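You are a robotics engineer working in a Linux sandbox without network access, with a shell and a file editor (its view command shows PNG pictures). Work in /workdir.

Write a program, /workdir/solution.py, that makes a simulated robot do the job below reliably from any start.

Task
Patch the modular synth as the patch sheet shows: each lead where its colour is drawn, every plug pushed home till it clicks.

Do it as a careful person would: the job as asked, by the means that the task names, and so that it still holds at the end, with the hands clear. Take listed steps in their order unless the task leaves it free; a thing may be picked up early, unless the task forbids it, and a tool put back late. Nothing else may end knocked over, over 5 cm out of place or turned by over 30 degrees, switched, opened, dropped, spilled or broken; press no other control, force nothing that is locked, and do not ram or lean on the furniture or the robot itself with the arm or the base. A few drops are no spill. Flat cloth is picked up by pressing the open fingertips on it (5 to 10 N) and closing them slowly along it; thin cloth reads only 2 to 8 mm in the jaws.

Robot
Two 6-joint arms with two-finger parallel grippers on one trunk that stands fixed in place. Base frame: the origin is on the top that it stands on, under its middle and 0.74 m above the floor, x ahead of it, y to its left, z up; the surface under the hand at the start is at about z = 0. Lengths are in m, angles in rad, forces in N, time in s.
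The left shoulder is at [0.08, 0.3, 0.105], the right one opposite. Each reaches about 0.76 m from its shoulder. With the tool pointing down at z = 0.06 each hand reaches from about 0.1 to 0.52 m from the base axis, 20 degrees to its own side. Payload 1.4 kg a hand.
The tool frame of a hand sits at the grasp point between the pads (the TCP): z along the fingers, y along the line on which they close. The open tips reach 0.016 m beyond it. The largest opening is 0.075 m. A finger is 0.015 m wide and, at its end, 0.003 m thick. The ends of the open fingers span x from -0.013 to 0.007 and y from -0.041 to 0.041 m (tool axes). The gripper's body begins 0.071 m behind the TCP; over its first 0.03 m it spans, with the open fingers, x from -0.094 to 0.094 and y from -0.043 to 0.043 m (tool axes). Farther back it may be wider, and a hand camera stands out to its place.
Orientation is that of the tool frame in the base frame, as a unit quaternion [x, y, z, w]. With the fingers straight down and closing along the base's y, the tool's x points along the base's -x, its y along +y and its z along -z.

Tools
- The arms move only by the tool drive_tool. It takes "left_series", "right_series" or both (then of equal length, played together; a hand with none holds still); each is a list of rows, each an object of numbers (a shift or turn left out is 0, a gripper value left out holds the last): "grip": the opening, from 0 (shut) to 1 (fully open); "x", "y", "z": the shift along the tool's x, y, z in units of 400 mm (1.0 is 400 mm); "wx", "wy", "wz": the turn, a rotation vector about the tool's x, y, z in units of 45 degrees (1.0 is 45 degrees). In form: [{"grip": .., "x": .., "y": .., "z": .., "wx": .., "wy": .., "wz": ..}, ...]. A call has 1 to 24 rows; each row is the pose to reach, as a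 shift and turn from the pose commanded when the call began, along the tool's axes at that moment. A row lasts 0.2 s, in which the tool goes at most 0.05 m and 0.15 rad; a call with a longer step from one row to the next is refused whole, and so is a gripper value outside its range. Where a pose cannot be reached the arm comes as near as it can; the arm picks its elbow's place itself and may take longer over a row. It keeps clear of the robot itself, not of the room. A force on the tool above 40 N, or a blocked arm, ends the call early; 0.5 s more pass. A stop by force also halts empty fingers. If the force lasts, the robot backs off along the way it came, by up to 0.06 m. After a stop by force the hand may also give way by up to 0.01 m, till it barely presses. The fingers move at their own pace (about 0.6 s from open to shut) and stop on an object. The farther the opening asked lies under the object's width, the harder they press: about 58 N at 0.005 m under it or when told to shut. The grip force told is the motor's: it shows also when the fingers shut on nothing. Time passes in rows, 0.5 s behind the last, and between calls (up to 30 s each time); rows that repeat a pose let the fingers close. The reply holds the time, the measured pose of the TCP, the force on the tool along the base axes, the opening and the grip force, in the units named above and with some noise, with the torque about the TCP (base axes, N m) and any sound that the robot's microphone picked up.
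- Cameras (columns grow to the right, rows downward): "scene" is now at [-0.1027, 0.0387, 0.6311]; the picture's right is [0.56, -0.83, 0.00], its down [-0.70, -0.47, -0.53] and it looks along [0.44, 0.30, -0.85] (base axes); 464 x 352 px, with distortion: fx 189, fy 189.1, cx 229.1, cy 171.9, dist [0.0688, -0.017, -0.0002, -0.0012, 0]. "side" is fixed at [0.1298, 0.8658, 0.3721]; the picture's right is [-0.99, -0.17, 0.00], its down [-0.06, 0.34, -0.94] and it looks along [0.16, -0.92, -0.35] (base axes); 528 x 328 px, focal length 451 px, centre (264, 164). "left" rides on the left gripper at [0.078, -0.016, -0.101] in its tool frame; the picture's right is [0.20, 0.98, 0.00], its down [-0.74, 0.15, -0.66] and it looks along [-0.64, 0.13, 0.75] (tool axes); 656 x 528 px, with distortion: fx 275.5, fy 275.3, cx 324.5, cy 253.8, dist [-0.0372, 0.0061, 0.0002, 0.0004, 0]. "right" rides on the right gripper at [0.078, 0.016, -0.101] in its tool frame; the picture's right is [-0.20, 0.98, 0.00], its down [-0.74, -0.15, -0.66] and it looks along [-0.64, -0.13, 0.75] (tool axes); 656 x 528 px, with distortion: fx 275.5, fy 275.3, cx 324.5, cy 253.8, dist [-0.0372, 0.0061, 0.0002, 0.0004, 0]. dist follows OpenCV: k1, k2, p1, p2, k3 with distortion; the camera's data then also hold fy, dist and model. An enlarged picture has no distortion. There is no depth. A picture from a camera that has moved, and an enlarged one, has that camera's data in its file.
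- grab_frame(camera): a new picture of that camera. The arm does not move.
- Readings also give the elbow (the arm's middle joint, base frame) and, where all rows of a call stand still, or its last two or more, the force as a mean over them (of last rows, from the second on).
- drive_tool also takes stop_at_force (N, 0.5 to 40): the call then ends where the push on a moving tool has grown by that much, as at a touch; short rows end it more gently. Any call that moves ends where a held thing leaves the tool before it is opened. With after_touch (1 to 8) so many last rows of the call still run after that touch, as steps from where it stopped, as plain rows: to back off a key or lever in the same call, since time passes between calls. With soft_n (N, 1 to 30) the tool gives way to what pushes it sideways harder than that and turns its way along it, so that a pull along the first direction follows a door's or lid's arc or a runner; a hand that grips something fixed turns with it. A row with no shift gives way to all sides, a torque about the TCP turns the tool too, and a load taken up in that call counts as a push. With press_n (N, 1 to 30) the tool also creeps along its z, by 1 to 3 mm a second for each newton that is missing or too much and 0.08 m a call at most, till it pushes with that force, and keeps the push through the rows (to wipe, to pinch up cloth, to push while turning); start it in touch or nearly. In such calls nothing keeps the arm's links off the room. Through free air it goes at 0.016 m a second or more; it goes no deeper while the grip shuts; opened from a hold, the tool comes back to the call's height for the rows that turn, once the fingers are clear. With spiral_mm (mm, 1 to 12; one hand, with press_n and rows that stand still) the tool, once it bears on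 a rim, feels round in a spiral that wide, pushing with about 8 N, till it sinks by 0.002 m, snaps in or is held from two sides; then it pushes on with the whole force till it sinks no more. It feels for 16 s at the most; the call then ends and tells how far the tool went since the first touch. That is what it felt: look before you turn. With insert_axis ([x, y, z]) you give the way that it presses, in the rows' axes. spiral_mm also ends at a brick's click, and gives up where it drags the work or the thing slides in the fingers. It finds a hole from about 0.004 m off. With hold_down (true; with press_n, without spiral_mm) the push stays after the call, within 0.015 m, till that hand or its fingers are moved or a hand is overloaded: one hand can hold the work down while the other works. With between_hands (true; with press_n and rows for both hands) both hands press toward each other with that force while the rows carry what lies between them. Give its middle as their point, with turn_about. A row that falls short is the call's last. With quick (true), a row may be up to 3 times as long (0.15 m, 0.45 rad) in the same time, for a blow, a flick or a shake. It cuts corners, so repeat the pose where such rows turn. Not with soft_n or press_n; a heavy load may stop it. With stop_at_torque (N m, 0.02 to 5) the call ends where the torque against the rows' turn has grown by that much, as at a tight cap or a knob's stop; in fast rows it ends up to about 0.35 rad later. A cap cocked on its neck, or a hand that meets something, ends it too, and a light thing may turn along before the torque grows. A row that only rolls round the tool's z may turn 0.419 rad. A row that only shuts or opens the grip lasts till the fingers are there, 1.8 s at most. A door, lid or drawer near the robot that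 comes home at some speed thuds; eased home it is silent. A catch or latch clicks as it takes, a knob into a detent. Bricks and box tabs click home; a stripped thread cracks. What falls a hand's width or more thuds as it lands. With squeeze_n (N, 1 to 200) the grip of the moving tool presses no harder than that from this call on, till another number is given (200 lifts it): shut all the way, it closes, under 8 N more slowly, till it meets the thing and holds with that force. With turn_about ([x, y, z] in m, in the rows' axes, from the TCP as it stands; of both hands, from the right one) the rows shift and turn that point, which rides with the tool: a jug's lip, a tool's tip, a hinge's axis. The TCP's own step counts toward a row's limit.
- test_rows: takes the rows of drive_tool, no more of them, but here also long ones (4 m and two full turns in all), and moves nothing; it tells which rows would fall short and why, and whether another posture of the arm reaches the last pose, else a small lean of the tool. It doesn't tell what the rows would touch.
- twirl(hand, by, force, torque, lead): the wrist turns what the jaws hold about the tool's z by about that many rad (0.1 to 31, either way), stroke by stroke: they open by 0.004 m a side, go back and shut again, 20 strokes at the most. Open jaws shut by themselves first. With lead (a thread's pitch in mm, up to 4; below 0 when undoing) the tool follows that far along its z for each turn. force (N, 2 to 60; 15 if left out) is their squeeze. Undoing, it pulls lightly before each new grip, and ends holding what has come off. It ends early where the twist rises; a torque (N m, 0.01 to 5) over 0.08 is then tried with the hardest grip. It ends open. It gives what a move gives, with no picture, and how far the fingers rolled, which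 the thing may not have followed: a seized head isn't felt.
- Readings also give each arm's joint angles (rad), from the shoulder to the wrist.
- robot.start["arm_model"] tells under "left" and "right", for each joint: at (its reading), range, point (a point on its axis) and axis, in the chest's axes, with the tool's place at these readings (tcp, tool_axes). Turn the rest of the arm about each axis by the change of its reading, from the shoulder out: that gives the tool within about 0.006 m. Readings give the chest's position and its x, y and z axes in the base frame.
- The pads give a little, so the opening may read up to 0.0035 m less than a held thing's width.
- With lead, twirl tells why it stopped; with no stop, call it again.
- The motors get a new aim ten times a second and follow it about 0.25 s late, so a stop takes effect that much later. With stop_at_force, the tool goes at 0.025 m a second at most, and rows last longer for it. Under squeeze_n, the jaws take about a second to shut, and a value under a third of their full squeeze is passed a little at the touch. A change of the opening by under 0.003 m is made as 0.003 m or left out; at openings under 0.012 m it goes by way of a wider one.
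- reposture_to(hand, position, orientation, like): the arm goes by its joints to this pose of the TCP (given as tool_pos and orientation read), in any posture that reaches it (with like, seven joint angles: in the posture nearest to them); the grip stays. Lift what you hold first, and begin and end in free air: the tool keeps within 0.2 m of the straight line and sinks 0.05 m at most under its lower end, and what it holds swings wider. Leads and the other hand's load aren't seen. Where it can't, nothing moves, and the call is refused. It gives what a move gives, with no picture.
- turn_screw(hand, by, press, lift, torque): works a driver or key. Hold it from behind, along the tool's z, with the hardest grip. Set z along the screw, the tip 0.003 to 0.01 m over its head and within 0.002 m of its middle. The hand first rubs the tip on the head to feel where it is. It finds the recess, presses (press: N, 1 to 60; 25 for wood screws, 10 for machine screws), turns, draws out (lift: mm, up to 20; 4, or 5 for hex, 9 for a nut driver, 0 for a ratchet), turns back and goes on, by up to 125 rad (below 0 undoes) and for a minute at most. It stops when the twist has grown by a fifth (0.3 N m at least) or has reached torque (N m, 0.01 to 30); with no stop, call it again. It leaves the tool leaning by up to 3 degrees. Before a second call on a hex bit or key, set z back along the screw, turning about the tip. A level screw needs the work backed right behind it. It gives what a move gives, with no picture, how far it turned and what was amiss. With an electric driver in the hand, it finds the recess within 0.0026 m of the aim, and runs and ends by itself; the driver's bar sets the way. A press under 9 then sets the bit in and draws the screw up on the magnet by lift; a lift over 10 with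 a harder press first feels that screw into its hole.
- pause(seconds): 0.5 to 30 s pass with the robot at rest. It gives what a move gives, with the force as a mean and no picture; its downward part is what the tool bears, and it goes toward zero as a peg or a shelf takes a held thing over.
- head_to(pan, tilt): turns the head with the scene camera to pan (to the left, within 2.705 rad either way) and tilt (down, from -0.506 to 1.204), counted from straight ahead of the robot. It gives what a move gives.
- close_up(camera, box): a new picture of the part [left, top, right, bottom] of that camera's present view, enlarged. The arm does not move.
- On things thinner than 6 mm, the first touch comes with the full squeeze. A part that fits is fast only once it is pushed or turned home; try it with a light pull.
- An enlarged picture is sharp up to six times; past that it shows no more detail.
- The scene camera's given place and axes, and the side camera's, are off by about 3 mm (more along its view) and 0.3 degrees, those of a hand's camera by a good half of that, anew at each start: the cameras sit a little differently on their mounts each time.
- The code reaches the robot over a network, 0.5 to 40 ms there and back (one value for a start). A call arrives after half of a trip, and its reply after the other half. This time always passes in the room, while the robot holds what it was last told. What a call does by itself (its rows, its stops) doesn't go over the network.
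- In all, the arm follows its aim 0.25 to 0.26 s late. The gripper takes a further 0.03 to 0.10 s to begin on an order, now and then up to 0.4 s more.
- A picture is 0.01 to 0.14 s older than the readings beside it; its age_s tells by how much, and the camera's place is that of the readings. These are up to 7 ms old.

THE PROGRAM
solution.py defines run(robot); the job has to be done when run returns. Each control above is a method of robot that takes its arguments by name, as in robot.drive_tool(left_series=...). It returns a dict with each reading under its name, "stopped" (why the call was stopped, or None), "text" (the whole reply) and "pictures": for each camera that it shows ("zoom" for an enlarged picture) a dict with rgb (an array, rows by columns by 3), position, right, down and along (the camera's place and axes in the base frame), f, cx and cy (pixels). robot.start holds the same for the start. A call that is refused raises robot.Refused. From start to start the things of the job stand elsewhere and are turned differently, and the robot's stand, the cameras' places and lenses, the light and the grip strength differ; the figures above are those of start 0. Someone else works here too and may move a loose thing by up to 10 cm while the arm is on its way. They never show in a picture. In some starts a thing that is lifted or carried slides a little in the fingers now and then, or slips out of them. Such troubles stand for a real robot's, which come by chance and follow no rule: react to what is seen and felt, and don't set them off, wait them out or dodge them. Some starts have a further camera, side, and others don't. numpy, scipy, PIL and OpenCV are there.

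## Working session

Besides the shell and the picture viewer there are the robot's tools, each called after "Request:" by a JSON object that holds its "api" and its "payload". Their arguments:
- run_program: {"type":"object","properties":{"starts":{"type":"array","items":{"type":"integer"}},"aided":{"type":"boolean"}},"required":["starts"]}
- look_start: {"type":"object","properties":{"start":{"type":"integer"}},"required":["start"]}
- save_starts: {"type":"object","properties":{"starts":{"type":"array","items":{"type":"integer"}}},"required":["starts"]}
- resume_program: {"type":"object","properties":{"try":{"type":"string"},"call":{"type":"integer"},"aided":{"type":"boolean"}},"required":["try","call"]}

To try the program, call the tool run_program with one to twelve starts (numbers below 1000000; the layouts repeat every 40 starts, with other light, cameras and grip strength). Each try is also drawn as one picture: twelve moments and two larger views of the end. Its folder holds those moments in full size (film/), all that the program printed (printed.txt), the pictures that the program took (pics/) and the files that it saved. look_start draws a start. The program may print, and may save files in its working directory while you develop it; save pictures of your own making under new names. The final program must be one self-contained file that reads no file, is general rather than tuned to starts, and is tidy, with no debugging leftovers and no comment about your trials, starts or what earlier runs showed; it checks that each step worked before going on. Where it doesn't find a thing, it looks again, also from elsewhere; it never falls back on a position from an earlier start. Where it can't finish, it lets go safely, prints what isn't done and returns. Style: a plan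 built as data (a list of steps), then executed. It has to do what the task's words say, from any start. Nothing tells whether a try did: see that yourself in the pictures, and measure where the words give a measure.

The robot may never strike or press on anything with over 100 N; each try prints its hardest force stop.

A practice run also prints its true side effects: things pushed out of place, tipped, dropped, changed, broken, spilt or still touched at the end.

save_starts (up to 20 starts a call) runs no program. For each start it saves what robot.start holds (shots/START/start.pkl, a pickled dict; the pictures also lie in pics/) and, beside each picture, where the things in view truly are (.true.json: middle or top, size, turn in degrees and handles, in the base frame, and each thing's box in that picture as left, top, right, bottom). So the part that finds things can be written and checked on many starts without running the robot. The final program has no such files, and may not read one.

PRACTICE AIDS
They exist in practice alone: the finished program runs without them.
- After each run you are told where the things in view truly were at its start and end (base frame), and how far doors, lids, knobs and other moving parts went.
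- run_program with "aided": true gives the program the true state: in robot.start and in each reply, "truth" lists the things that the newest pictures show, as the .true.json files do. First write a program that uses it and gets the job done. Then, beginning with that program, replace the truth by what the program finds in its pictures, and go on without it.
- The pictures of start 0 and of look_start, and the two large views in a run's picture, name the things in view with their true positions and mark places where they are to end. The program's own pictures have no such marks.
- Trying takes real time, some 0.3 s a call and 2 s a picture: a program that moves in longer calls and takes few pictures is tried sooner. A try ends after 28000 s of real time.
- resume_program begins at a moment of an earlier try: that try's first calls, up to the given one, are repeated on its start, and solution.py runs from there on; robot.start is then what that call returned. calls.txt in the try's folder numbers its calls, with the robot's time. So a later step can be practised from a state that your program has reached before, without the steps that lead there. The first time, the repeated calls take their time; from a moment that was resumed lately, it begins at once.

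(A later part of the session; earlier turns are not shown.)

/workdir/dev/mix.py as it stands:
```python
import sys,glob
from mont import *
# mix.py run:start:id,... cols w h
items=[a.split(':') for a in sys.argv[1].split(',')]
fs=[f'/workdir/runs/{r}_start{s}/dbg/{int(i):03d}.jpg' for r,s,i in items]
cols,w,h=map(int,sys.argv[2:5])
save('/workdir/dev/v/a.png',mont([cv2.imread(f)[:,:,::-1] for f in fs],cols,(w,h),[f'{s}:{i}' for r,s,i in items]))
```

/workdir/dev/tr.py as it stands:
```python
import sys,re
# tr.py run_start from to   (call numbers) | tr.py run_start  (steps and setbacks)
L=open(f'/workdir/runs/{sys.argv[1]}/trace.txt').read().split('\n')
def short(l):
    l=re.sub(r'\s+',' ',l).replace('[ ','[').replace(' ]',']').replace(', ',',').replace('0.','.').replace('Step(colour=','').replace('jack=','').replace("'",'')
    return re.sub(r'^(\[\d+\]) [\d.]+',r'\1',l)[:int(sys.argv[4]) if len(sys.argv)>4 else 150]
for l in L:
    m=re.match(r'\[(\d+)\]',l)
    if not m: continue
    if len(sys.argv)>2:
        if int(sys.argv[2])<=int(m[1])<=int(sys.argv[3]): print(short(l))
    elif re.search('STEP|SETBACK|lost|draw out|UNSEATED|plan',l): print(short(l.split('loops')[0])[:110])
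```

```bash
cd /workdir/dev; for s in 1 2 5; do echo == $s; grep -B3 "SETBACK.*holds the" ../runs/027_start$s/trace.txt | grep -v "^--" | grep -v SETB | cut -c1-130; done; python3 tr.py 027_start1 516 591 | grep -v "left \[\|right \[\|route\|grip"
```

```text
== 1
[585] 652.2  route left 2 0.008
[589] 656.9     left [0.406 0.147 0.175] err [-12.3, -2.5, -30.9] F [-1.8, -1.4, -6.0] w 0.0101
[590] 656.9 <123> snap
[899] 1007.1 <169> watch left 0.73 1.0 [ 1.  -6.5 -2.2] [-0.491 -0.103 -0.756] in tool [ 6.2 -8.7 37.1]
[900] 1008.4     left [0.328 0.102 0.142] err [5.9, 3.5, -5.0] F [-0.7, 7.6, 1.0] w 0.0304
[901] 1008.4 <170> snap
== 2
[184] 204.9  route left 1 0.026
[189] 213.0     left [0.273 0.314 0.219] err [-12.5, 11.4, -22.7] F [3.8, 1.9, -8.1] w 0.0102
[190] 213.0 <040> snap
[247] 276.0  route left 1 0.011
[250] 279.9     left [0.262 0.145 0.153] err [-8.2, 28.7, -14.3] F [2.8, 4.8, -3.5] w 0.0102
[251] 279.9 <052> snap
[285] 317.6  route left 1 0.026
[288] 322.2     left [0.267 0.149 0.176] err [-8.7, 39.1, -10.9] F [2.3, 6.3, -7.0] w 0.0102
[289] 322.2 <059> snap
== 5
[797] 887.5 <153> watch left 0.69 0.96 [-11.6  12.9   5.8] [ 3.9  3.5 -2. ] in tool [36.3  8.3 66.1]
[798] 888.3     left [0.167 0.205 0.07 ] err [6.3, -9.9, 30.3] F [3.1, -2.7, 6.9] w 0.022 left hand out of reach, approached as fa
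[799] 888.3 <154> snap
[845] 939.6 <164> watch left 0.68 0.82 [-12.5  13.8   6.8] [ 1.6  1.5 -1.8] in tool [21.9  5.9 88.1]
[847] 941.7     left [0.163 0.214 0.062] err [2.5, -0.8, 20.2] F [5.3, -2.5, 5.5] w 0.022 left hand out of reach, approached as fa
[848] 941.7 <165> snap
[892] 992.3 <174> watch left 0.68 0.83 [-12.5  12.2   6.3] [ 2.4  2.2 -1.7] in tool [28.6  1.8 88.6]
[894] 994.7     left [0.163 0.211 0.062] err [2.4, -2.5, 21.3] F [5.7, -4.1, 7.7] w 0.022 left hand out of reach, approached as fa
[895] 994.7 <175> snap
[516] STEP yellow,sequencer pitch,loops=(red,blue,green)) 0
[532] synth .54 [.423 .161 .074]
[532] <110> panel at [.425 .161 .075] -3.9
[534] <111> plugs yellow [.73,.73] [(([.253,.27]),(-84.0),([[.,8.,.,.]])),(([.215,.267]),(-84.0),([[.,8.,.,.]]))]
[537] <112> watch left .76 .86 [3.4 4.5 .8] [-1.5 -.2 .1] in tool [1.1 -6.9 69.1]
[539] <113> watch left .73 .96 [.763 1.023 -1.111] [1.8 .2 -.] in tool [11. 1.8 32.3]
[554] <114> watch right .74 .82 [-.9 .2 2.4] [.022 -.011 .018] in tool [-4.5 5.2 7.8]
[556] <115> watch right .74 .83 [1.387 -.467 -.953] [.03 -.015 .023] in tool [-1.4 .3 4.8]
[558] <116> watch right .75 .83 [.065 -.023 -.1] [.028 -.014 .023] in tool [-1.1 .5 21.2]
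[569] <117> watch left .78 .99 [2.8 3.4 -4.] [-.863 -.186 .633] in tool [44.4 .1 52.4]
[571] <118> watch left .81 1.0 [.3 -4.6 2.] [-.04 -.022 -1.203] in tool [16. -2.9 39.9]
[573] <119> watch left .77 1.0 [-3. -2.1 .] [.122 .023 -.169] in tool [8. -4.8 29.5]
[575] <120> watch left .79 1.0 [-2.2 -.8 -1.1] [-.296 -.058 .089] in tool [5.3 -4.3 28.8]
[577] <121> watch left .81 1.0 [-.711 -.196 -.038] [-.099 -.017 .19] in tool [4.6 -2.7 28.2]
[579] <122> snap
[585] roll -50
[590] <123> snap
[591] SETBACK yellow sequencer pitch something holds the left hand back
```

```bash
cd /workdir/dev; python3 mix.py 027:1:122,027:1:123,027:1:170,027:2:40,027:2:52,027:2:59 3 520 400; grep "out of reach" ../runs/027*/trace.txt | cut -c1-60,100-330 | head -5
```

```text
../runs/027_start1/trace.txt:[618] 688.2     left [0.207 0.2, -0.9, 0.7] w 0.0221 left hand out of reach, approached as far as the arm can: row 3 (row 3: the arm would meet the robot's body; short by 0.008 m and 0.0 rad)
../runs/027_start1/trace.txt:[620] 689.3     left [0.211 0.26, -0.4, 0.7] w 0.0221 left hand out of reach, approached as far as the arm can: row 2 (row 2: the arm would meet the robot's body; short by 0.004 m and 0.0 rad)
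../runs/027_start1/trace.txt:[774] 865.5     left [0.194 0.1, 0.1, 1.8] w 0.0103 left hand out of reach, approached as far as the arm can: row 1 (row 1: the arm can't take that pose from this posture; short by 0.012 m and 0.087 rad)
../runs/027_start1/trace.txt:[995] 1105.1     left [0.2   0. 0.0, 0.5] w 0.022 left hand out of reach, approached as far as the arm can: row 4 (row 4: joint 6 at its end (1 is at the shoulder); short by 0.005 m and 0.017 rad)
../runs/027_start2/trace.txt:[909] 1042.5     left [0.174 0.0.1, -0.2, -0.3] w 0.0102 left hand out of reach, approached as far as the arm can: row 1 (row 1: the arm can't take that pose from this posture; short by 0.018 m and 0.105 rad)
```

View /workdir/dev/v/a.png

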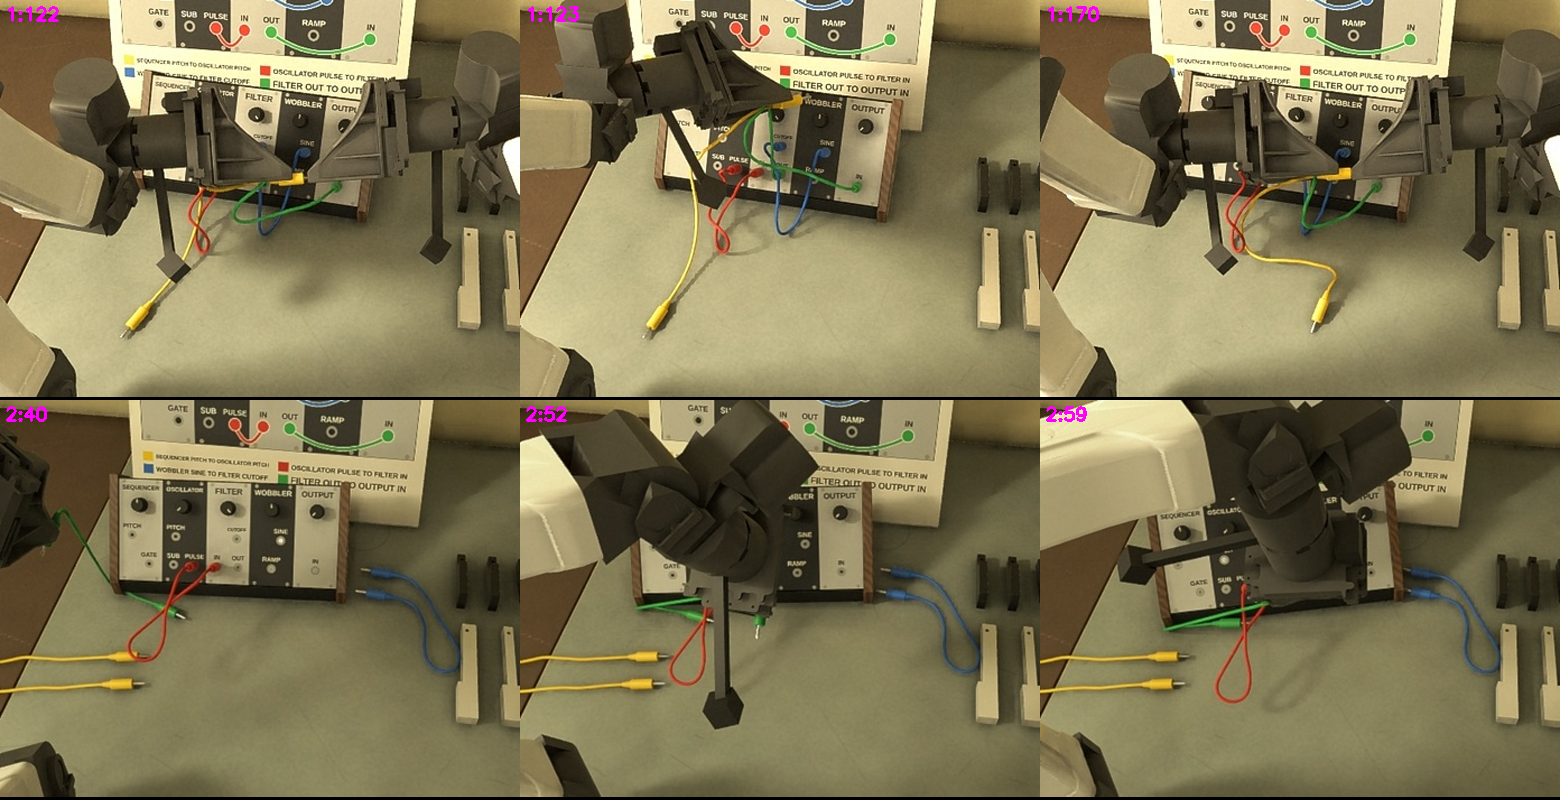

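```bash
cd /workdir/dev; python3 tr.py 027_start4 | sed -n 2,12p; python3 tr.py 027_start4 168 215 170 | grep -v "route\|synth\|panel at"; python3 tr.py 027_start1 800 808; python3 tr.py 027_start1 950 961 190 | grep -v "route\|synth\|panel at"; grep -B4 "SETBACK.*out of the" ../runs/027_start[245]/trace.txt | cut -d/ -f3- | cut -c1-150
```

```text
[10] STEP green,filter out,
[78] STEP blue,filter cutoff,
[180] STEP blue,wobbler sine,
[202] SETBACK blue wobbler sine the left hands opening reads 1.2 mm: it has no proper hold
[217] STEP blue,wobbler sine,
[235] SETBACK blue wobbler sine no blue plug lies where it can be picked up
[250] STEP blue,wobbler sine,
[268] SETBACK blue wobbler sine no blue plug lies where it can be picked up
[284] STEP green,output in,
[356] <077> lost
[356] SETBACK green output in the left hands camera doesnt make out the panel
[168] left [.385 .138 .119] err [1.0,.1,2.7] F [.1,-.6,-2.6] w .01
[169] left [.388 .137 .116] err [.6,.3,1.0] F [.0,.5,1.3] w .01
[170] panel .34 .25 [.427 .146 .085] [-.736 .022 .677]
[170] <041> in hand .65 [-.2 1. 27.8] [-.005 . 1.] tip [-2.4 1.8 7.1]
[171] left [.388 .136 .117] err [1.9,.9,1.4] F [2.3,-.3,1.1] w .01
[172] panel .34 .27 [.427 .145 .086] [-.735 .025 .678]
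[172] <042> in hand .67 [-.2 1. 27.8] [-.005 . 1.] tip [-1.5 2.2 7.1]
[173] left [.396 .137 .107] err [-2.8,2.0,-.1] F [-4.6,1.0,2.1] w .01
[174] panel .34 .25 [.427 .147 .084] [-.735 .022 .677]
[174] <043> in hand .96 [-.4 .9 27.8] [-.005 . 1.] tip [-.3 .3 -3.6]
[175] push 22 stopped in row 7 [-.1,-1.7,.0] heard: snap
[176] panel .32 .27 [.427 .147 .084] [-.737 .018 .676]
[176] <044> in hand .85 [-.8 .7 27.5] [-.005 . 1.] tip [.3 -.2 -14.2]
[177] grip left .017 .0168
[179] left [.366 .135 .144] err [-.5,-1.5,.8] F [-.1,1.4,-1.9] w .0168
[180] left [.367 .135 .179] err [1.4,-.5,-5.4] F [-.7,-.2,-.8] w .0168
[180] STEP blue,wobbler sine,loops=()) 0
[192] left [.297 .45 .202] err [-3.0,.4,2.0] F [1.1,.1,.8] w .0168
[195] <046> plugs blue [.9] [(([.315,.18]),(126.0),([[1.867,9. ,-34. ,.]]))]
[196] grip left .022 .0218
[197] left [.319 .167 .074] err [.1,4.6,-1.7] F [.0,.4,1.4] w .0218
[198] <047> watch left .83 .96 [-3.4 -2.1 3.3] [-1. -.7 4.] in tool [11.2 -36.2 54.2]
[199] left [.321 .16 .044] err [4.2,-1.1,6.5] F [-1.5,.6,4.7] w .022
[200] <048> watch left .65 .78 [-.7 -1. -1.5] [-.153 -.113 .533] in tool [2.3 -18.2 3.8]
[201] left [.325 .16 .035] err [8.8,-.0,18.9] F [-5.3,-.6,14.6] w .0224
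[202] grip left 0 .0012
[202] SETBACK blue wobbler sine the left hands opening reads 1.2 mm: it has no proper hold
[203] <049> snap
[204] grip left .026 .0248
[206] left [.309 .142 .079] err [.6,-6.0,-4.8] F [-.1,.9,-1.4] w .0264
[804] right [.33 .061 .154] err [2.5,.3,1.8] F [-2.4,-.7,.2] w .002
[804] route left 1 .02
[807] left [.298 .146 .187] err [-43.5,4.6,1.3] F [-.6,-1.4,.8] w .0303
[808] <157> watch left .5 .99 [1.9 -2.5 4.4] [-14.8 -3.3 15.3] in tool [11.5 31. 69.4]
[808] SETBACK yellow oscillator pitch a pose is out of the left arms reach
[950] right [.299 -.241 .206] err [-1.1,-.9,6.5] F [-.1,2.0,1.4] w .0259
[950] STEP yellow,oscillator pitch,loops=(red,blue,green)) 2
[953] <173> plugs yellow [.83,.53,.52] [(([.221,.117]),(132.0),([[.197,9. ,. ,.]])),(([.268,.076]),(-36.0),([[.05,-6. ,. ,.]]))]
[954] grip left .022 .0222
[955] left [.221 .077 .086] err [-11.4,-27.9,8.1] F [-1.1,2.2,-.8] w .0222
[956] <174> watch left .72 .86 [1.6 -6. 4.4] [-3. -2.7 -.7] in tool [2.8 26.2 75.9]
[958] left [.226 .091 .041] err [-6.8,-8.8,-.6] F [2.0,-1.9,.8] w .0222
[959] <175> watch left .65 .73 [2.3 1.1 -.3] [-1.038 -.911 .025] in tool [18.4 13.5 29.6]
[960] left [.233 .101 .031] err [-2.2,.7,9.3] F [-.4,-1.1,6.2] w .022
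[961] grip left 0 .0
[961] SETBACK yellow oscillator pitch the left hands opening reads .0 mm: it has no proper hold
027_start2/trace.txt-[925] 1058.7     right [0.282 0.154 0.214] err [-1.3, 0.7, -2.0] F [-1.5, -2.8, 0.1] w 0.0178
027_start2/trace.txt-[926] 1058.7 <165> watch right 0.64 0.62 [-0.152  0.018  0.079] [-0.013  0.007 -0.013] in tool [-2.5  0.6 20.4]
027_start2/trace.txt-[927] 1060.0  grip right 0 0.002
027_start2/trace.txt-[928] 1061.1  grip left 0.03 0.03
027_start2/trace.txt:[928] 1061.1  SETBACK yellow oscillator pitch a pose is out of the left arm's reach
--
027_start4/trace.txt-[1315] 1408.7  grip left 0.022 0.022
027_start4/trace.txt-[1315] 1408.7  route left 44 0.001
027_start4/trace.txt-[1317] 1416.7     left [0.33  0.077 0.074] err [2.2, -0.0, -2.3] F [-0.3, -0.2, 0.3] w 0.022 stops so far: 9, the hardest at 45 N
027_start4/trace.txt-[1318] 1416.7 <281> watch left 0.56 0.89 [ -6.4 -14.9  11.2] [  0.2  -0.4 -17.1] in tool [-13.3   6.9  55.9]
027_start4/trace.txt:[1318] 1416.7  SETBACK yellow sequencer pitch a pose is out of the left arm's reach
--
027_start5/trace.txt-[700] 786.2     left [0.307 0.093 0.163] err [-8.3, 0.4, 14.6] F [0.0, 3.9, 4.3] w 0.0304
027_start5/trace.txt-[701] 786.2 <144> watch left 0.4 0.49 [-0.5 -4.1 -5.4] [-4.  -1.4  1.2] in tool [ 8.1 19.6 32.7]
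027_start5/trace.txt-[702] 787.5  grip left 0 0.0
027_start5/trace.txt-[703] 788.6  grip left 0.0304 0.0296
027_start5/trace.txt:[703] 788.6  SETBACK yellow sequencer pitch a pose is out of the left arm's reach
```

```bash
cd /workdir; ls; ls dev runs | head -100; wc -l src/*.py; cat src/a_base.py src/b_panel.py
```

```text
dev
pics
runs
shots
solution.py
src
start0
dev:
__pycache__
arm.py
build.py
c1.py
c2.py
c3.py
c4.py
c5.py
c6.py
c7.py
crop.py
ed.py
ids.py
k1.py
k2.py
k3.py
k4.py
k5.py
k6.py
k7.py
k8.py
k9.py
kin.py
lay.py
lay2.py
lib.py
main.py
mix.py
mont.py
panel.py
pics.py
plug.py
see.py
show.py
src_026
st1.py
st2.py
st3.py
t1.py
t2.py
t3.py
t4.py
tr.py
v

runs:
003_start0
004_start0
005_start0
006_start0
007_start0
008_start0
009_start0
010_start0
010_start1
011_start0
012_start0
013_start0
014_start0
015_start0
016_start0
017_start0
018_start0
019_start0
020_start0
021_start0
022_start0
023_start0
023_start11
023_start2
023_start25
023_start5
023_start9
024_start0
025_start0
026_start1
026_start2
026_start3
026_start4
026_start5
026_start6
027_start1
027_start2
027_start4
027_start5
  156 src/a_base.py
  151 src/b_panel.py
  106 src/c_plug.py
   88 src/d_table.py
  215 src/e_arm.py
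  512 src/f_job.py
   74 src/z_debug.py
 1302 total
"""Patch the modular synth as its patch sheet shows.

A plug lies flat on the table but has to be pushed in along the fingers, so each one changes hands twice:
the left hand picks it up, the right hand holds it by its pin, and the left hand takes it again from behind
and pushes it home. Every approach is steered by the camera of the hand that makes it.
"""
from collections import namedtuple
from contextlib import suppress
from itertools import permutations

import cv2
import numpy as np
from scipy import ndimage as ndi
from scipy.spatial.transform import Rotation

# ---------------------------------------------------------------- geometry

MM = 1e-3
UP = np.array([0.0, 0.0, 1.0])
inv = np.linalg.inv
norm = np.linalg.norm


def unit(v):
    return np.asarray(v, float) / norm(v)


def rot(vector):
    return cv2.Rodrigues(np.asarray(vector, float))[0]


def rotvec(R):
    return Rotation.from_matrix(R).as_rotvec()


def heading(degrees):
    return np.array([np.cos(np.radians(degrees)), np.sin(np.radians(degrees)), 0.0])


def axes(z, x):
    """The rotation with this z axis whose x axis is nearest to x."""
    z = unit(z)
    x = unit(x - z * np.dot(x, z))
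    return np.c_[x, np.cross(z, x), z]


def pose(R, place=(0, 0, 0), point=(0, 0, 0)):
    """The pose with rotation R that has its own `point` at `place`."""
    M = np.eye(4)
    M[:3, :3], M[:3, 3] = R, place - R @ point
    return M


def shifted(M, by):
    return pose(M[:3, :3], M[:3, 3] + by)


def apply(M, points):
    return np.asarray(points, float) @ M[:3, :3].T + M[:3, 3]


def nudged(M, x):
    return M @ pose(rot(x[3:]), x[:3])


def between(A, B, t):
    return pose(A[:3, :3] @ rot(rotvec(A[:3, :3].T @ B[:3, :3]) * t), A[:3, 3] * (1 - t) + B[:3, 3] * t)


def apart(A, B):
    return norm(A[:3, 3] - B[:3, 3]), norm(rotvec(A[:3, :3].T @ B[:3, :3]))


def solve_pose(M, residuals, weights, damping):
    """A few reweighted Gauss-Newton steps on the first len(damping) freedoms of the pose M."""
    n = len(damping)
    for _ in range(5):
        e = residuals(M)
        J = np.stack([(residuals(nudged(M, d)) - e) / 1e-5 for d in np.eye(6)[:n] * 1e-5], 1)
        w = weights(e)
        x = np.linalg.solve(J.T @ (J * w[:, None]) + np.diag(damping), -J.T @ (w * e))
        M = nudged(M, np.r_[x, np.zeros(6 - n)])
    return M


# ---------------------------------------------------------------- pictures

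COLOURS = ("red", "green", "blue", "yellow")


def sample(image, uv, outside=0.0):
    uv = np.asarray(uv, np.float32)
    return cv2.remap(image, uv[..., 0], uv[..., 1], cv2.INTER_LINEAR, borderValue=outside)


class Picture:
    def __init__(self, data, cast=1.0, error=0.0):
        self.rgb = data["rgb"].astype(np.float32)
        self.cast = cast
        self.position = np.array(data["position"], float) - error
        self.R = Rotation.from_matrix(np.c_[data["right"], data["down"], data["along"]]).as_matrix()
        self.f = np.array([data["f"], data.get("fy", data["f"])], float)
        self.centre = np.array([data["cx"], data["cy"]], float)
        self.dist = np.array(data.get("dist", np.zeros(5)), float)
        self.size = np.array(self.rgb.shape[1::-1])
        self.tints = {}

    def depth(self, points):
        return (points - self.position) @ self.R[:, 2]

    def scale(self, point):
        """Pixels per millimetre at this point."""
        return self.f[0] * MM / max(self.depth(point), 0.02)

    def project(self, points):
        d = (np.asarray(points, float) - self.position) @ self.R
        x = np.clip(d[..., :2] / np.maximum(d[..., 2:], 1e-3), -2, 2)
        k1, k2, p1, p2 = self.dist[:4]
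        a, b = x[..., :1], x[..., 1:]
        r2 = a * a + b * b
        x = x * (1 + k1 * r2 + k2 * r2 ** 2) + np.concatenate(
            [2 * p1 * a * b + p2 * (r2 + 2 * a * a), p1 * (r2 + 2 * b * b) + 2 * p2 * a * b], -1)
        return x * self.f + self.centre

    def point_at(self, uv, depth):
        x = cv2.undistortPoints(((uv - self.centre) / self.f).reshape(1, 1, 2), np.eye(3), self.dist)
        return self.position + self.R @ np.r_[x.ravel(), 1] * depth

    def table_colour(self):
        """The commonest colour of the table top, which serves as this camera's neutral."""
        table = np.dstack(np.meshgrid(np.linspace(0.15, 0.37, 60), np.linspace(-0.42, 0.42, 200), 0))
        pixels = sample(self.rgb, self.project(table)).reshape(-1, 3) + 4
        ratio = np.log(pixels / pixels[:, 1:2])[(pixels[:, 1] > 50) & (pixels.max(1) < 250)]
        cast = np.array([0.03, 0.0, -0.35])
        for radius in (0.3, 0.15, 0.1):
            near = norm(ratio - cast, axis=1) < radius
            if near.sum() > 30:
                cast = np.median(ratio[near], 0)
        return np.exp(cast).astype(np.float32)

    def tint(self, colour):
        """How much each pixel has this colour: about 1 on a lead, 0 on anything neutral."""
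        if colour not in self.tints:
            r, g, b = cv2.split(cv2.GaussianBlur((self.rgb + 4) / self.cast, (0, 0), 0.7))
            if colour == "red":
                excess = (r - np.maximum(g, b)) / 0.68
            elif colour == "green":
                excess = (g - np.maximum(r, b)) / 0.52
            elif colour == "blue":
                excess = (b - np.maximum(r, 0.9 * g)) / 0.6
            else:
                excess = (g - b - 2 * np.maximum(0, 0.7 * r - g) - 2 * np.maximum(0, g - r)) / 0.5
            self.tints[colour] = np.clip(excess / (np.maximum(np.maximum(r, g), b) + 12), 0, 1)
        return self.tints[colour]


# ---------------------------------------------------------------- the panel and its drawing on the sheet
# Panel frame: origin in the middle of the face, x to the right, y up the slope, z out of it. Layout in mm.

JACKS = {
    "sequencer pitch": (-123, -6), "oscillator pitch": (-67, -6), "filter cutoff": (11, -6),
    "wobbler sine": (67, -6), "sequencer gate": (-101, -42), "oscillator sub": (-69.5, -42),
    "oscillator pulse": (-42.5, -42), "filter in": (-13.5, -42), "filter out": (13.5, -42),
    "wobbler ramp": (56, -42), "output in": (112, -42),
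}
MODULES = range(-112, 113, 56)
KNOBS = [(u, 32) for u in MODULES]
SCREWS = [(u + du, v) for u in MODULES for du in (-21, 21) for v in (-61, 61)]
PANEL_SLOPE, PANEL_HEIGHT = 45, 0.0754
JACK_RADIUS = 5.7


def on_panel(uv, height=0.0):
    uv = np.asarray(uv, float) * MM
    return np.concatenate([uv, np.full(uv.shape[:-1] + (1,), height)], -1)


def is_dark(u):
    return (abs(u) > 28) & (abs(u) < 84)


def facing_robot(place, slope):
    """A panel frame at this place that leans back from the robot."""
    up = rot([0, -np.radians(slope), 0])[:, 0]
    return pose(np.c_[[0, -1, 0], up, np.cross([0, -1, 0], up)], place)


def panel_edges():
    """Rows of (u, v, direction toward the light side, weight) along the edges on the panel."""
    edges = []
    for u in (-84, -28, 28, 84):
        side = 1 if is_dark(u - 1) else -1
        edges += [(u + 0.4 * side, v, side, 0, 1.0) for v in range(-60, 61, 3)]
    for u in range(-136, 137, 3):
        if not is_dark(u - 2) and not is_dark(u + 2):
            edges += [(u, -64, 0, 1, 0.5), (u, 64, 0, -1, 0.5)]
    for (u, v), radius, n in [(c, JACK_RADIUS, 16) for c in JACKS.values()] + [(c, 2.3, 8) for c in SCREWS]:
        side = -1 if is_dark(u) else 1
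        for a in np.arange(n) * 2 * np.pi / n:
            edges.append((u + radius * np.cos(a), v + radius * np.sin(a), side * np.cos(a), side * np.sin(a), 1.0))
    return np.array(edges)


def panel_grid(cell, margin=0):
    half_u, half_v = 146 + margin, 70 + margin
    return np.dstack(np.meshgrid(np.arange(-half_u, half_u, cell) + cell / 2,
                                 np.arange(half_v, -half_v, -cell) - cell / 2))


def panel_image(cell, on_paper):
    grid = panel_grid(cell)
    u, v = grid[..., 0], grid[..., 1]
    image = np.where(is_dark(u), 0.15, 1.0)
    image[(abs(u) > 140) | (abs(v) > 64)] = 1.25 if on_paper else 0.15
    for centre in JACKS.values():
        image[norm(grid - centre, axis=2) < JACK_RADIUS] = 0.7
    for centre in KNOBS:
        image[norm(grid - centre, axis=2) < 9] = 0.35 if on_paper else 0.1
    return image.astype(np.float32)


def search_panel(picture, guess, reach, turns, scales, on_paper=False, cell=2.0):
    """The best match of the panel's pattern within `reach` mm of the guess, and its score."""
    def slopes(image):
        image = cv2.GaussianBlur(image, (0, 0), 1.0)
        return cv2.Sobel(image, -1, 1, 0) / 8, cv2.Sobel(image, -1, 0, 1) / 8

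    grey = cv2.GaussianBlur(np.log(picture.rgb.mean(2) + 12), (0, 0), 0.8)
    pattern = slopes(panel_image(cell, on_paper))
    n = int(reach / cell)
    grid = panel_grid(cell, n * cell)
    best, best_score = guess, -1
    for turn in turns:
        M = guess @ pose(rot(UP * np.radians(turn)))
        for scale in scales:
            seen = slopes(sample(grey, picture.project(apply(M, on_panel(grid * scale))), np.nan))
            strength = np.hypot(*seen) + 0.06
            match = sum(cv2.matchTemplate(np.nan_to_num(s / strength), p, cv2.TM_CCORR)
                        for s, p in zip(seen, pattern)) / np.hypot(*pattern).sum()
            _, score, _, (i, j) = cv2.minMaxLoc(match)
            if score > best_score:
                middle = apply(M, on_panel(np.array([i - n, n - j]) * cell * scale))
                best = pose(M[:3, :3], picture.position + (middle - picture.position) / scale)
                best_score = score
    return best, best_score


def fit_panel(picture, M):
    """The panel's pose refined on its edges, and the share of the edges that agree with it."""
    grey = cv2.GaussianBlur(picture.rgb.mean(2), (0, 0), 0.6)
    edges = panel_edges()
    points, normals = on_panel(edges[:, :2]), on_panel(edges[:, 2:4])
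    rows = np.arange(len(edges))
    for span in (7, 5, 3, 2, 1.2, 1.0):
        t, dt = np.linspace(-span, span, 41, retstep=True)
        profile = sample(grey, picture.project(apply(M, points[:, None] + normals[:, None] * t[:, None])), np.nan)
        seen = ~np.isnan(profile).any(1)
        profile = np.nan_to_num(profile)
        rise = np.gradient(ndi.gaussian_filter1d(profile, 0.3 / dt, axis=1, mode="nearest"), axis=1) / dt
        i = np.clip((rise * np.exp(-0.5 * (t / span) ** 2)).argmax(1), 1, 39)
        before, peak, after = rise[rows, i - 1], rise[rows, i], rise[rows, i + 1]
        contrast = peak / (profile.mean(1) + 20)
        seen &= (peak >= before) & (peak >= after) & (contrast > 0.04)
        offset = t[i] + dt * np.clip(0.5 * (before - after) / np.minimum(before - 2 * peak + after, -1e-6), -1, 1)
        found = points + normals * offset[:, None]
        hit = picture.project(apply(M, found))
        along = picture.project(apply(M, found + 0.3 * np.cross(normals, UP))) - hit
        across = along[:, ::-1] * [1, -1] / (norm(along, axis=1, keepdims=True) + 1e-9) / picture.scale(M[:3, 3])
        trust = seen * edges[:, 4] * np.clip(contrast / 0.15, 0, 1)

        def residuals(M):
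            return ((picture.project(apply(M, points)) - hit) * across).sum(1)

        M = solve_pose(M, residuals, lambda e: trust / (1 + (4 * e / span) ** 2) ** 2, [1e3] * 3 + [10] * 3)
    return M, np.mean(seen & (abs(residuals(M)) < 0.4))


def read_sheet(picture, panel):
    """{colour: its two jacks} as the sheet behind the synth shows it, or None if it can't be read for sure."""
    above = apply(panel, on_panel((0, 190), -0.02))
    matches = [search_panel(picture, facing_robot(above, slope), 170, (-8, -4, 0, 4, 8),
                            np.arange(0.96, 1.35, 0.05), on_paper=True) for slope in (60, 75)]
    drawing = max(matches, key=lambda match: match[1])[0]
    grid = panel_grid(0.5, 8)
    uv = picture.project(apply(drawing, on_panel(grid)))
    names, places = list(JACKS), np.array(list(JACKS.values()), float)
    patch, discs, jacks = {}, [], []
    for colour in COLOURS:
        thickness = ndi.distance_transform_edt(sample(picture.tint(colour), uv) > 0.4)
        thickness[(abs(grid[..., 1] + 24) > 32)] = 0
        labels, count = ndi.label(thickness > max(7, 0.75 * thickness.max()))
        found = [grid[labels == k + 1].mean(0) for k in range(count)]
        nearest = [norm(places - disc, axis=1).argmin() for disc in found]
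        if count == 2:
            patch[colour] = [names[k] for k in nearest]
            discs += found
            jacks += nearest
        elif count:
            return None
    if len(set(jacks)) < max(len(jacks), 6):
        return None
    H = cv2.findHomography(np.array(discs), places[jacks])[0]
    if H is None or norm(cv2.perspectiveTransform(np.array([discs]), H)[0] - places[jacks], axis=1).max() > 3:
        return None
    return patch
```

```bash
cd /workdir; cat src/c_plug.py src/d_table.py
```

```text
# ---------------------------------------------------------------- plugs
# Plug frame: origin at the shoulder, where the pin leaves the body; z toward the pin's tip.

def rings(*sections):
    """Points on circles about the z axis, each given as (z, radius) in mm."""
    a = np.arange(48) * np.pi / 24
    return np.vstack([np.c_[r * np.cos(a), r * np.sin(a), np.full(48, z)] for z, r in sections]) * MM


BODY = rings((0, 5.1), (-0.8, 5.8), (-25.2, 5.8), (-26, 5.1))
TAPER = rings((-26, 4.1), (-36, 2.6))
PLUG_RADIUS = 5.9 * MM
PLUG_TIP, PLUG_MIDDLE, PLUG_TAIL = UP * 14 * MM, UP * -13 * MM, UP * -36 * MM


def plug_at(shoulder, direction):
    return pose(axes(direction, np.eye(3)[np.argmin(np.abs(direction))]), shoulder)


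def filled(shape, *outlines):
    """A mask of the convex hulls of these sets of pixel positions."""
    mask = np.zeros(shape, np.uint8)
    for uv in outlines:
        cv2.fillConvexPoly(mask, cv2.convexHull((uv * 16).astype(np.int32)), 1, 8, 4)
    return mask.astype(np.float32)


def outline(picture, M):
    """Points of the plug that lie on its outline in the picture, with the outline's outward normals."""
    hulls = []
    for part in (BODY, TAPER):
        uv = picture.project(apply(M, part)).astype(np.float32)
        corners = cv2.convexHull(uv, returnPoints=False)[:, 0]
        hulls.append((part[corners], uv[corners]))
    spacing = max(cv2.arcLength(hulls[0][1], True) / 140, 0.1)
    points, normals = [], []
    for (part, uv), (_, other) in zip(hulls, hulls[::-1]):
        sides = np.roll(uv, -1, 0) - uv
        lengths = norm(sides, axis=1) + 1e-9
        starts = np.r_[0, np.cumsum(lengths)]
        s = np.arange(0, starts[-1] - 1e-3, spacing)
        j = np.searchsorted(starts, s, side="right") - 1
        x = part[j] + (np.roll(part, -1, 0) - part)[j] * ((s - starts[j]) / lengths[j])[:, None]
        free = [cv2.pointPolygonTest(other, (u, v), True) < -spacing for u, v in picture.project(apply(M, x))]
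        keep = np.array(free, bool) & (x[:, 2] > PLUG_TAIL[2] + MM)
        points.append(x[keep])
        normals.append((sides[j, ::-1] * [1, -1] / lengths[j, None])[keep])
    return np.vstack(points), np.vstack(normals)


def fit_plug(picture, colour, M, turn, depth, length=0.04):
    """The plug's pose refined on the outline of its front `length`, and the share of it that agrees.

    `turn` (rad) and `depth` (m) tell how far the pose may be off in direction and in distance from the camera.
    """
    tint, rgb = picture.tint(colour), cv2.GaussianBlur(picture.rgb, (0, 0), 0.7)
    first, ray = M, unit(M[:3, 3] - picture.position)
    for span in (4, 3, 2, 1.2, 0.8, 0.6):
        points, normals = outline(picture, M)
        front = points[:, 2] > -length
        points, normals = points[front], normals[front]
        if len(points) < 10:
            return first, 0.0
        scale = picture.scale(M[:3, 3])
        half = max(span * scale, 2.5)
        t, dt = np.linspace(-half, half, 41, retstep=True)
        uv = picture.project(apply(M, points))
        lines = uv[:, None] + normals[:, None] * t[:, None]
        profile = sample(tint, lines, np.nan)
        k = max(1, round(max(1.5, 0.3 * scale) / dt))
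        padded = np.pad(np.nan_to_num(profile), ((0, 0), (k, k)), mode="edge")
        drop = padded[:, :-2 * k] - padded[:, 2 * k:]
        i = (ndi.gaussian_filter1d(drop, k / 2, axis=1) * np.exp(-0.5 * (t / half) ** 2)).argmax(1)
        seen = ~np.isnan(profile).any(1) & (drop[np.arange(len(i)), i] > 0.22) & (i > 0) & (i < 40)
        edge = (np.gradient(sample(rgb, lines), axis=1) ** 2).sum(2) ** 2
        edge *= abs(t - t[i][:, None]) <= max(2, 0.25 * scale)
        hit = uv + normals * (edge @ t / (edge.sum(1) + 1e-9))[:, None]

        def residuals(M):
            return np.r_[((picture.project(apply(M, points)) - hit) * normals).sum(1) / scale,
                         0.5 * np.cross(M[:3, 2], first[:3, 2]) / turn, 0.5 * (M[:3, 3] - first[:3, 3]) @ ray / depth]

        def weights(e):
            return np.r_[seen / (1 + (e[:-4] / (0.3 * span)) ** 2) ** 2, np.ones(4)]

        M = solve_pose(M, residuals, weights, [3e3] * 3 + [3] * 2)
    return M, np.mean(seen & (abs(residuals(M)[:-4]) < 0.35))


def spot_plug(picture, colour, guess, reach, length=0.04):
    """The guess, shifted across the view onto the most plug-like patch of colour within about `reach`."""
    front = np.maximum(BODY, [-1, -1, -length])
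    middle, n = apply(guess, front.mean(0)), 45
    scale = picture.scale(middle)
    k = min(1.0, 1.5 / scale)
    tint = cv2.resize(np.clip(picture.tint(colour) / 0.6, 0, 1), None, fx=k, fy=k, interpolation=cv2.INTER_AREA)
    centre = picture.project(middle) * k
    body = filled((2 * n + 1, 2 * n + 1), picture.project(apply(guess, front)) * k - centre + n)
    rim = cv2.dilate(body, np.ones((7, 7))) - body
    match = cv2.matchTemplate(np.pad(tint, n), body / (body.sum() + 1) - 0.6 * rim / (rim.sum() + 1), cv2.TM_CCORR)
    v, u = np.indices(match.shape)
    match -= 0.15 * ((u - centre[0]) ** 2 + (v - centre[1]) ** 2) / (reach / MM * scale * k) ** 2
    best = np.unravel_index(match.argmax(), match.shape)[::-1]
    return shifted(guess, picture.point_at(np.array(best) / k, picture.depth(middle)) - middle), match.max()


# ---------------------------------------------------------------- what lies on the table

class TableMap:
    """The table in front of the robot seen from above, a cell to the millimetre: one layer for each colour."""
    CORNER, SHAPE = np.array([0.07, -0.22]), (490, 800)

    def __init__(self, pictures, panel, plugged):
        self.eye = pictures[0].position
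        cells = self.place(np.moveaxis(np.indices(self.SHAPE), 0, -1))
        self.layers = {colour: np.zeros(self.SHAPE, np.float32) for colour in COLOURS}
        inset = np.zeros(self.SHAPE)
        for picture in pictures:
            uv = picture.project(cells)
            margin = np.minimum(uv, picture.size - 1 - uv).min(2)
            better, inset = margin > inset, np.maximum(inset, margin)
            for colour, layer in self.layers.items():
                layer[better] = sample(picture.tint(colour), uv)[better]
        synth = apply(panel, [(u, v, h) for u in (-0.154, 0.154) for v, h in ((-0.066, 0.004), (0.07, 0.004))])
        hidden = [np.vstack([synth, synth * [1, 1, 0]])] + [apply(M, np.vstack([BODY, TAPER]) * 1.2) for M in plugged]
        self.open = 1 - filled(self.SHAPE, *[self.shadow(points) for points in hidden])
        for layer in self.layers.values():
            layer *= self.open
            full = np.clip(cv2.blur(layer, (7, 7)).max(), 0.6, 1)
            layer[:] = np.clip((layer / full - 0.45) / 0.3, 0, 1)

    def place(self, cells):
        xy = self.CORNER + np.asarray(cells) * MM
        return np.concatenate([xy, np.full(xy.shape[:-1] + (1,), PLUG_RADIUS)], -1)

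    def shadow(self, points):
        """The map's (column, row) that these points cover for the camera."""
        rays = points - self.eye
        xy = self.eye[:2] + rays[..., :2] * (PLUG_RADIUS - self.eye[2]) / rays[..., 2:]
        return ((xy - self.CORNER) / MM)[..., ::-1]

    def plugs(self, colour):
        """Poses of the plugs of this colour, the clearest first."""
        layer, found = self.layers[colour], []
        thick = cv2.blur(layer, (9, 9))
        while thick.max() > 0.55 and len(found) < 12:
            cell = np.array(np.unravel_index(thick.argmax(), self.SHAPE))
            score, M = self.match_plug(layer, cell)
            found.append((score, M))
            cv2.circle(thick, cell[::-1].tolist(), 6, 0, -1)
            if score > 0.5:
                thick *= 1 - filled(self.SHAPE, self.shadow(apply(M, np.vstack([BODY, TAPER]))))
        plugs = []
        for score, M in sorted(found, key=lambda item: -item[0]):
            middle = apply(M, PLUG_MIDDLE)
            offsets = [apply(inv(other), middle) - PLUG_MIDDLE for _, other in plugs]
            if score > 0.5 and all(norm(d[:2]) > 0.009 or abs(d[2]) > 0.028 for d in offsets):
                plugs.append((score, M))
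        self.scores = [round(s, 2) for s, _ in plugs], [round(s, 2) for s, _ in found]  #D
        return [M for _, M in plugs]

    def match_plug(self, layer, cell, n=42, reach=14):
        patch = cv2.getRectSubPix(layer, (2 * (n + reach) + 1,) * 2, cell[::-1].astype(float).tolist())
        best = (-1, None)
        for angle in range(0, 360, 6):
            M = pose(axes(heading(angle), UP), self.place(cell), PLUG_MIDDLE)
            body, tail, core, nose = [filled((2 * n + 1,) * 2, self.shadow(apply(M, part)) - cell[::-1] + n)
                                      for part in (BODY, TAPER, BODY * [0.4, 0.4, 1], rings((2, 4), (12, 4)))]
            tail, nose = tail * (1 - body), nose * (1 - body)
            rim = cv2.dilate(body, np.ones((7, 7))) * (1 - body) * (1 - tail)
            pattern = sum(weight * part / (part.sum() + 1)
                          for weight, part in ((1.2, body), (-0.4, core), (0.2, tail), (-0.5, rim), (-0.2, nose)))
            _, score, _, (column, row) = cv2.minMaxLoc(cv2.matchTemplate(patch, pattern, cv2.TM_CCORR))
            if score > best[0]:
                best = (score, shifted(M, np.array([row - reach, column - reach, 0]) * MM))
        return best

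    def covers(self, upper, lower):
        """Whether one lead lies across the other: then it bridges gaps in that one."""
        lead, top = [(self.layers[colour] > 0.5).astype(np.uint8) for colour in (lower, upper)]
        core = cv2.erode(lead, np.ones((3, 3))) > 0
        bridges = cv2.dilate(top, np.ones((21, 21))) & cv2.dilate(lead, np.ones((31, 31)))
        pieces = [(np.bincount(ndi.label(mask, np.ones((3, 3)))[0][core]) > 10).sum() for mask in (lead, lead | bridges)]
        return pieces[0] > pieces[1]

    def middle(self, colour):
        return self.place(ndi.center_of_mass(cv2.erode(self.layers[colour], np.ones((3, 3))) + 1e-9))

    def room(self, colour):
        """For each cell, how far it is from the synth and from leads of other colours."""
        taken = sum(layer for c, layer in self.layers.items() if c != colour) + (1 - self.open)
        return ndi.distance_transform_edt(taken < 0.5) * MM
```

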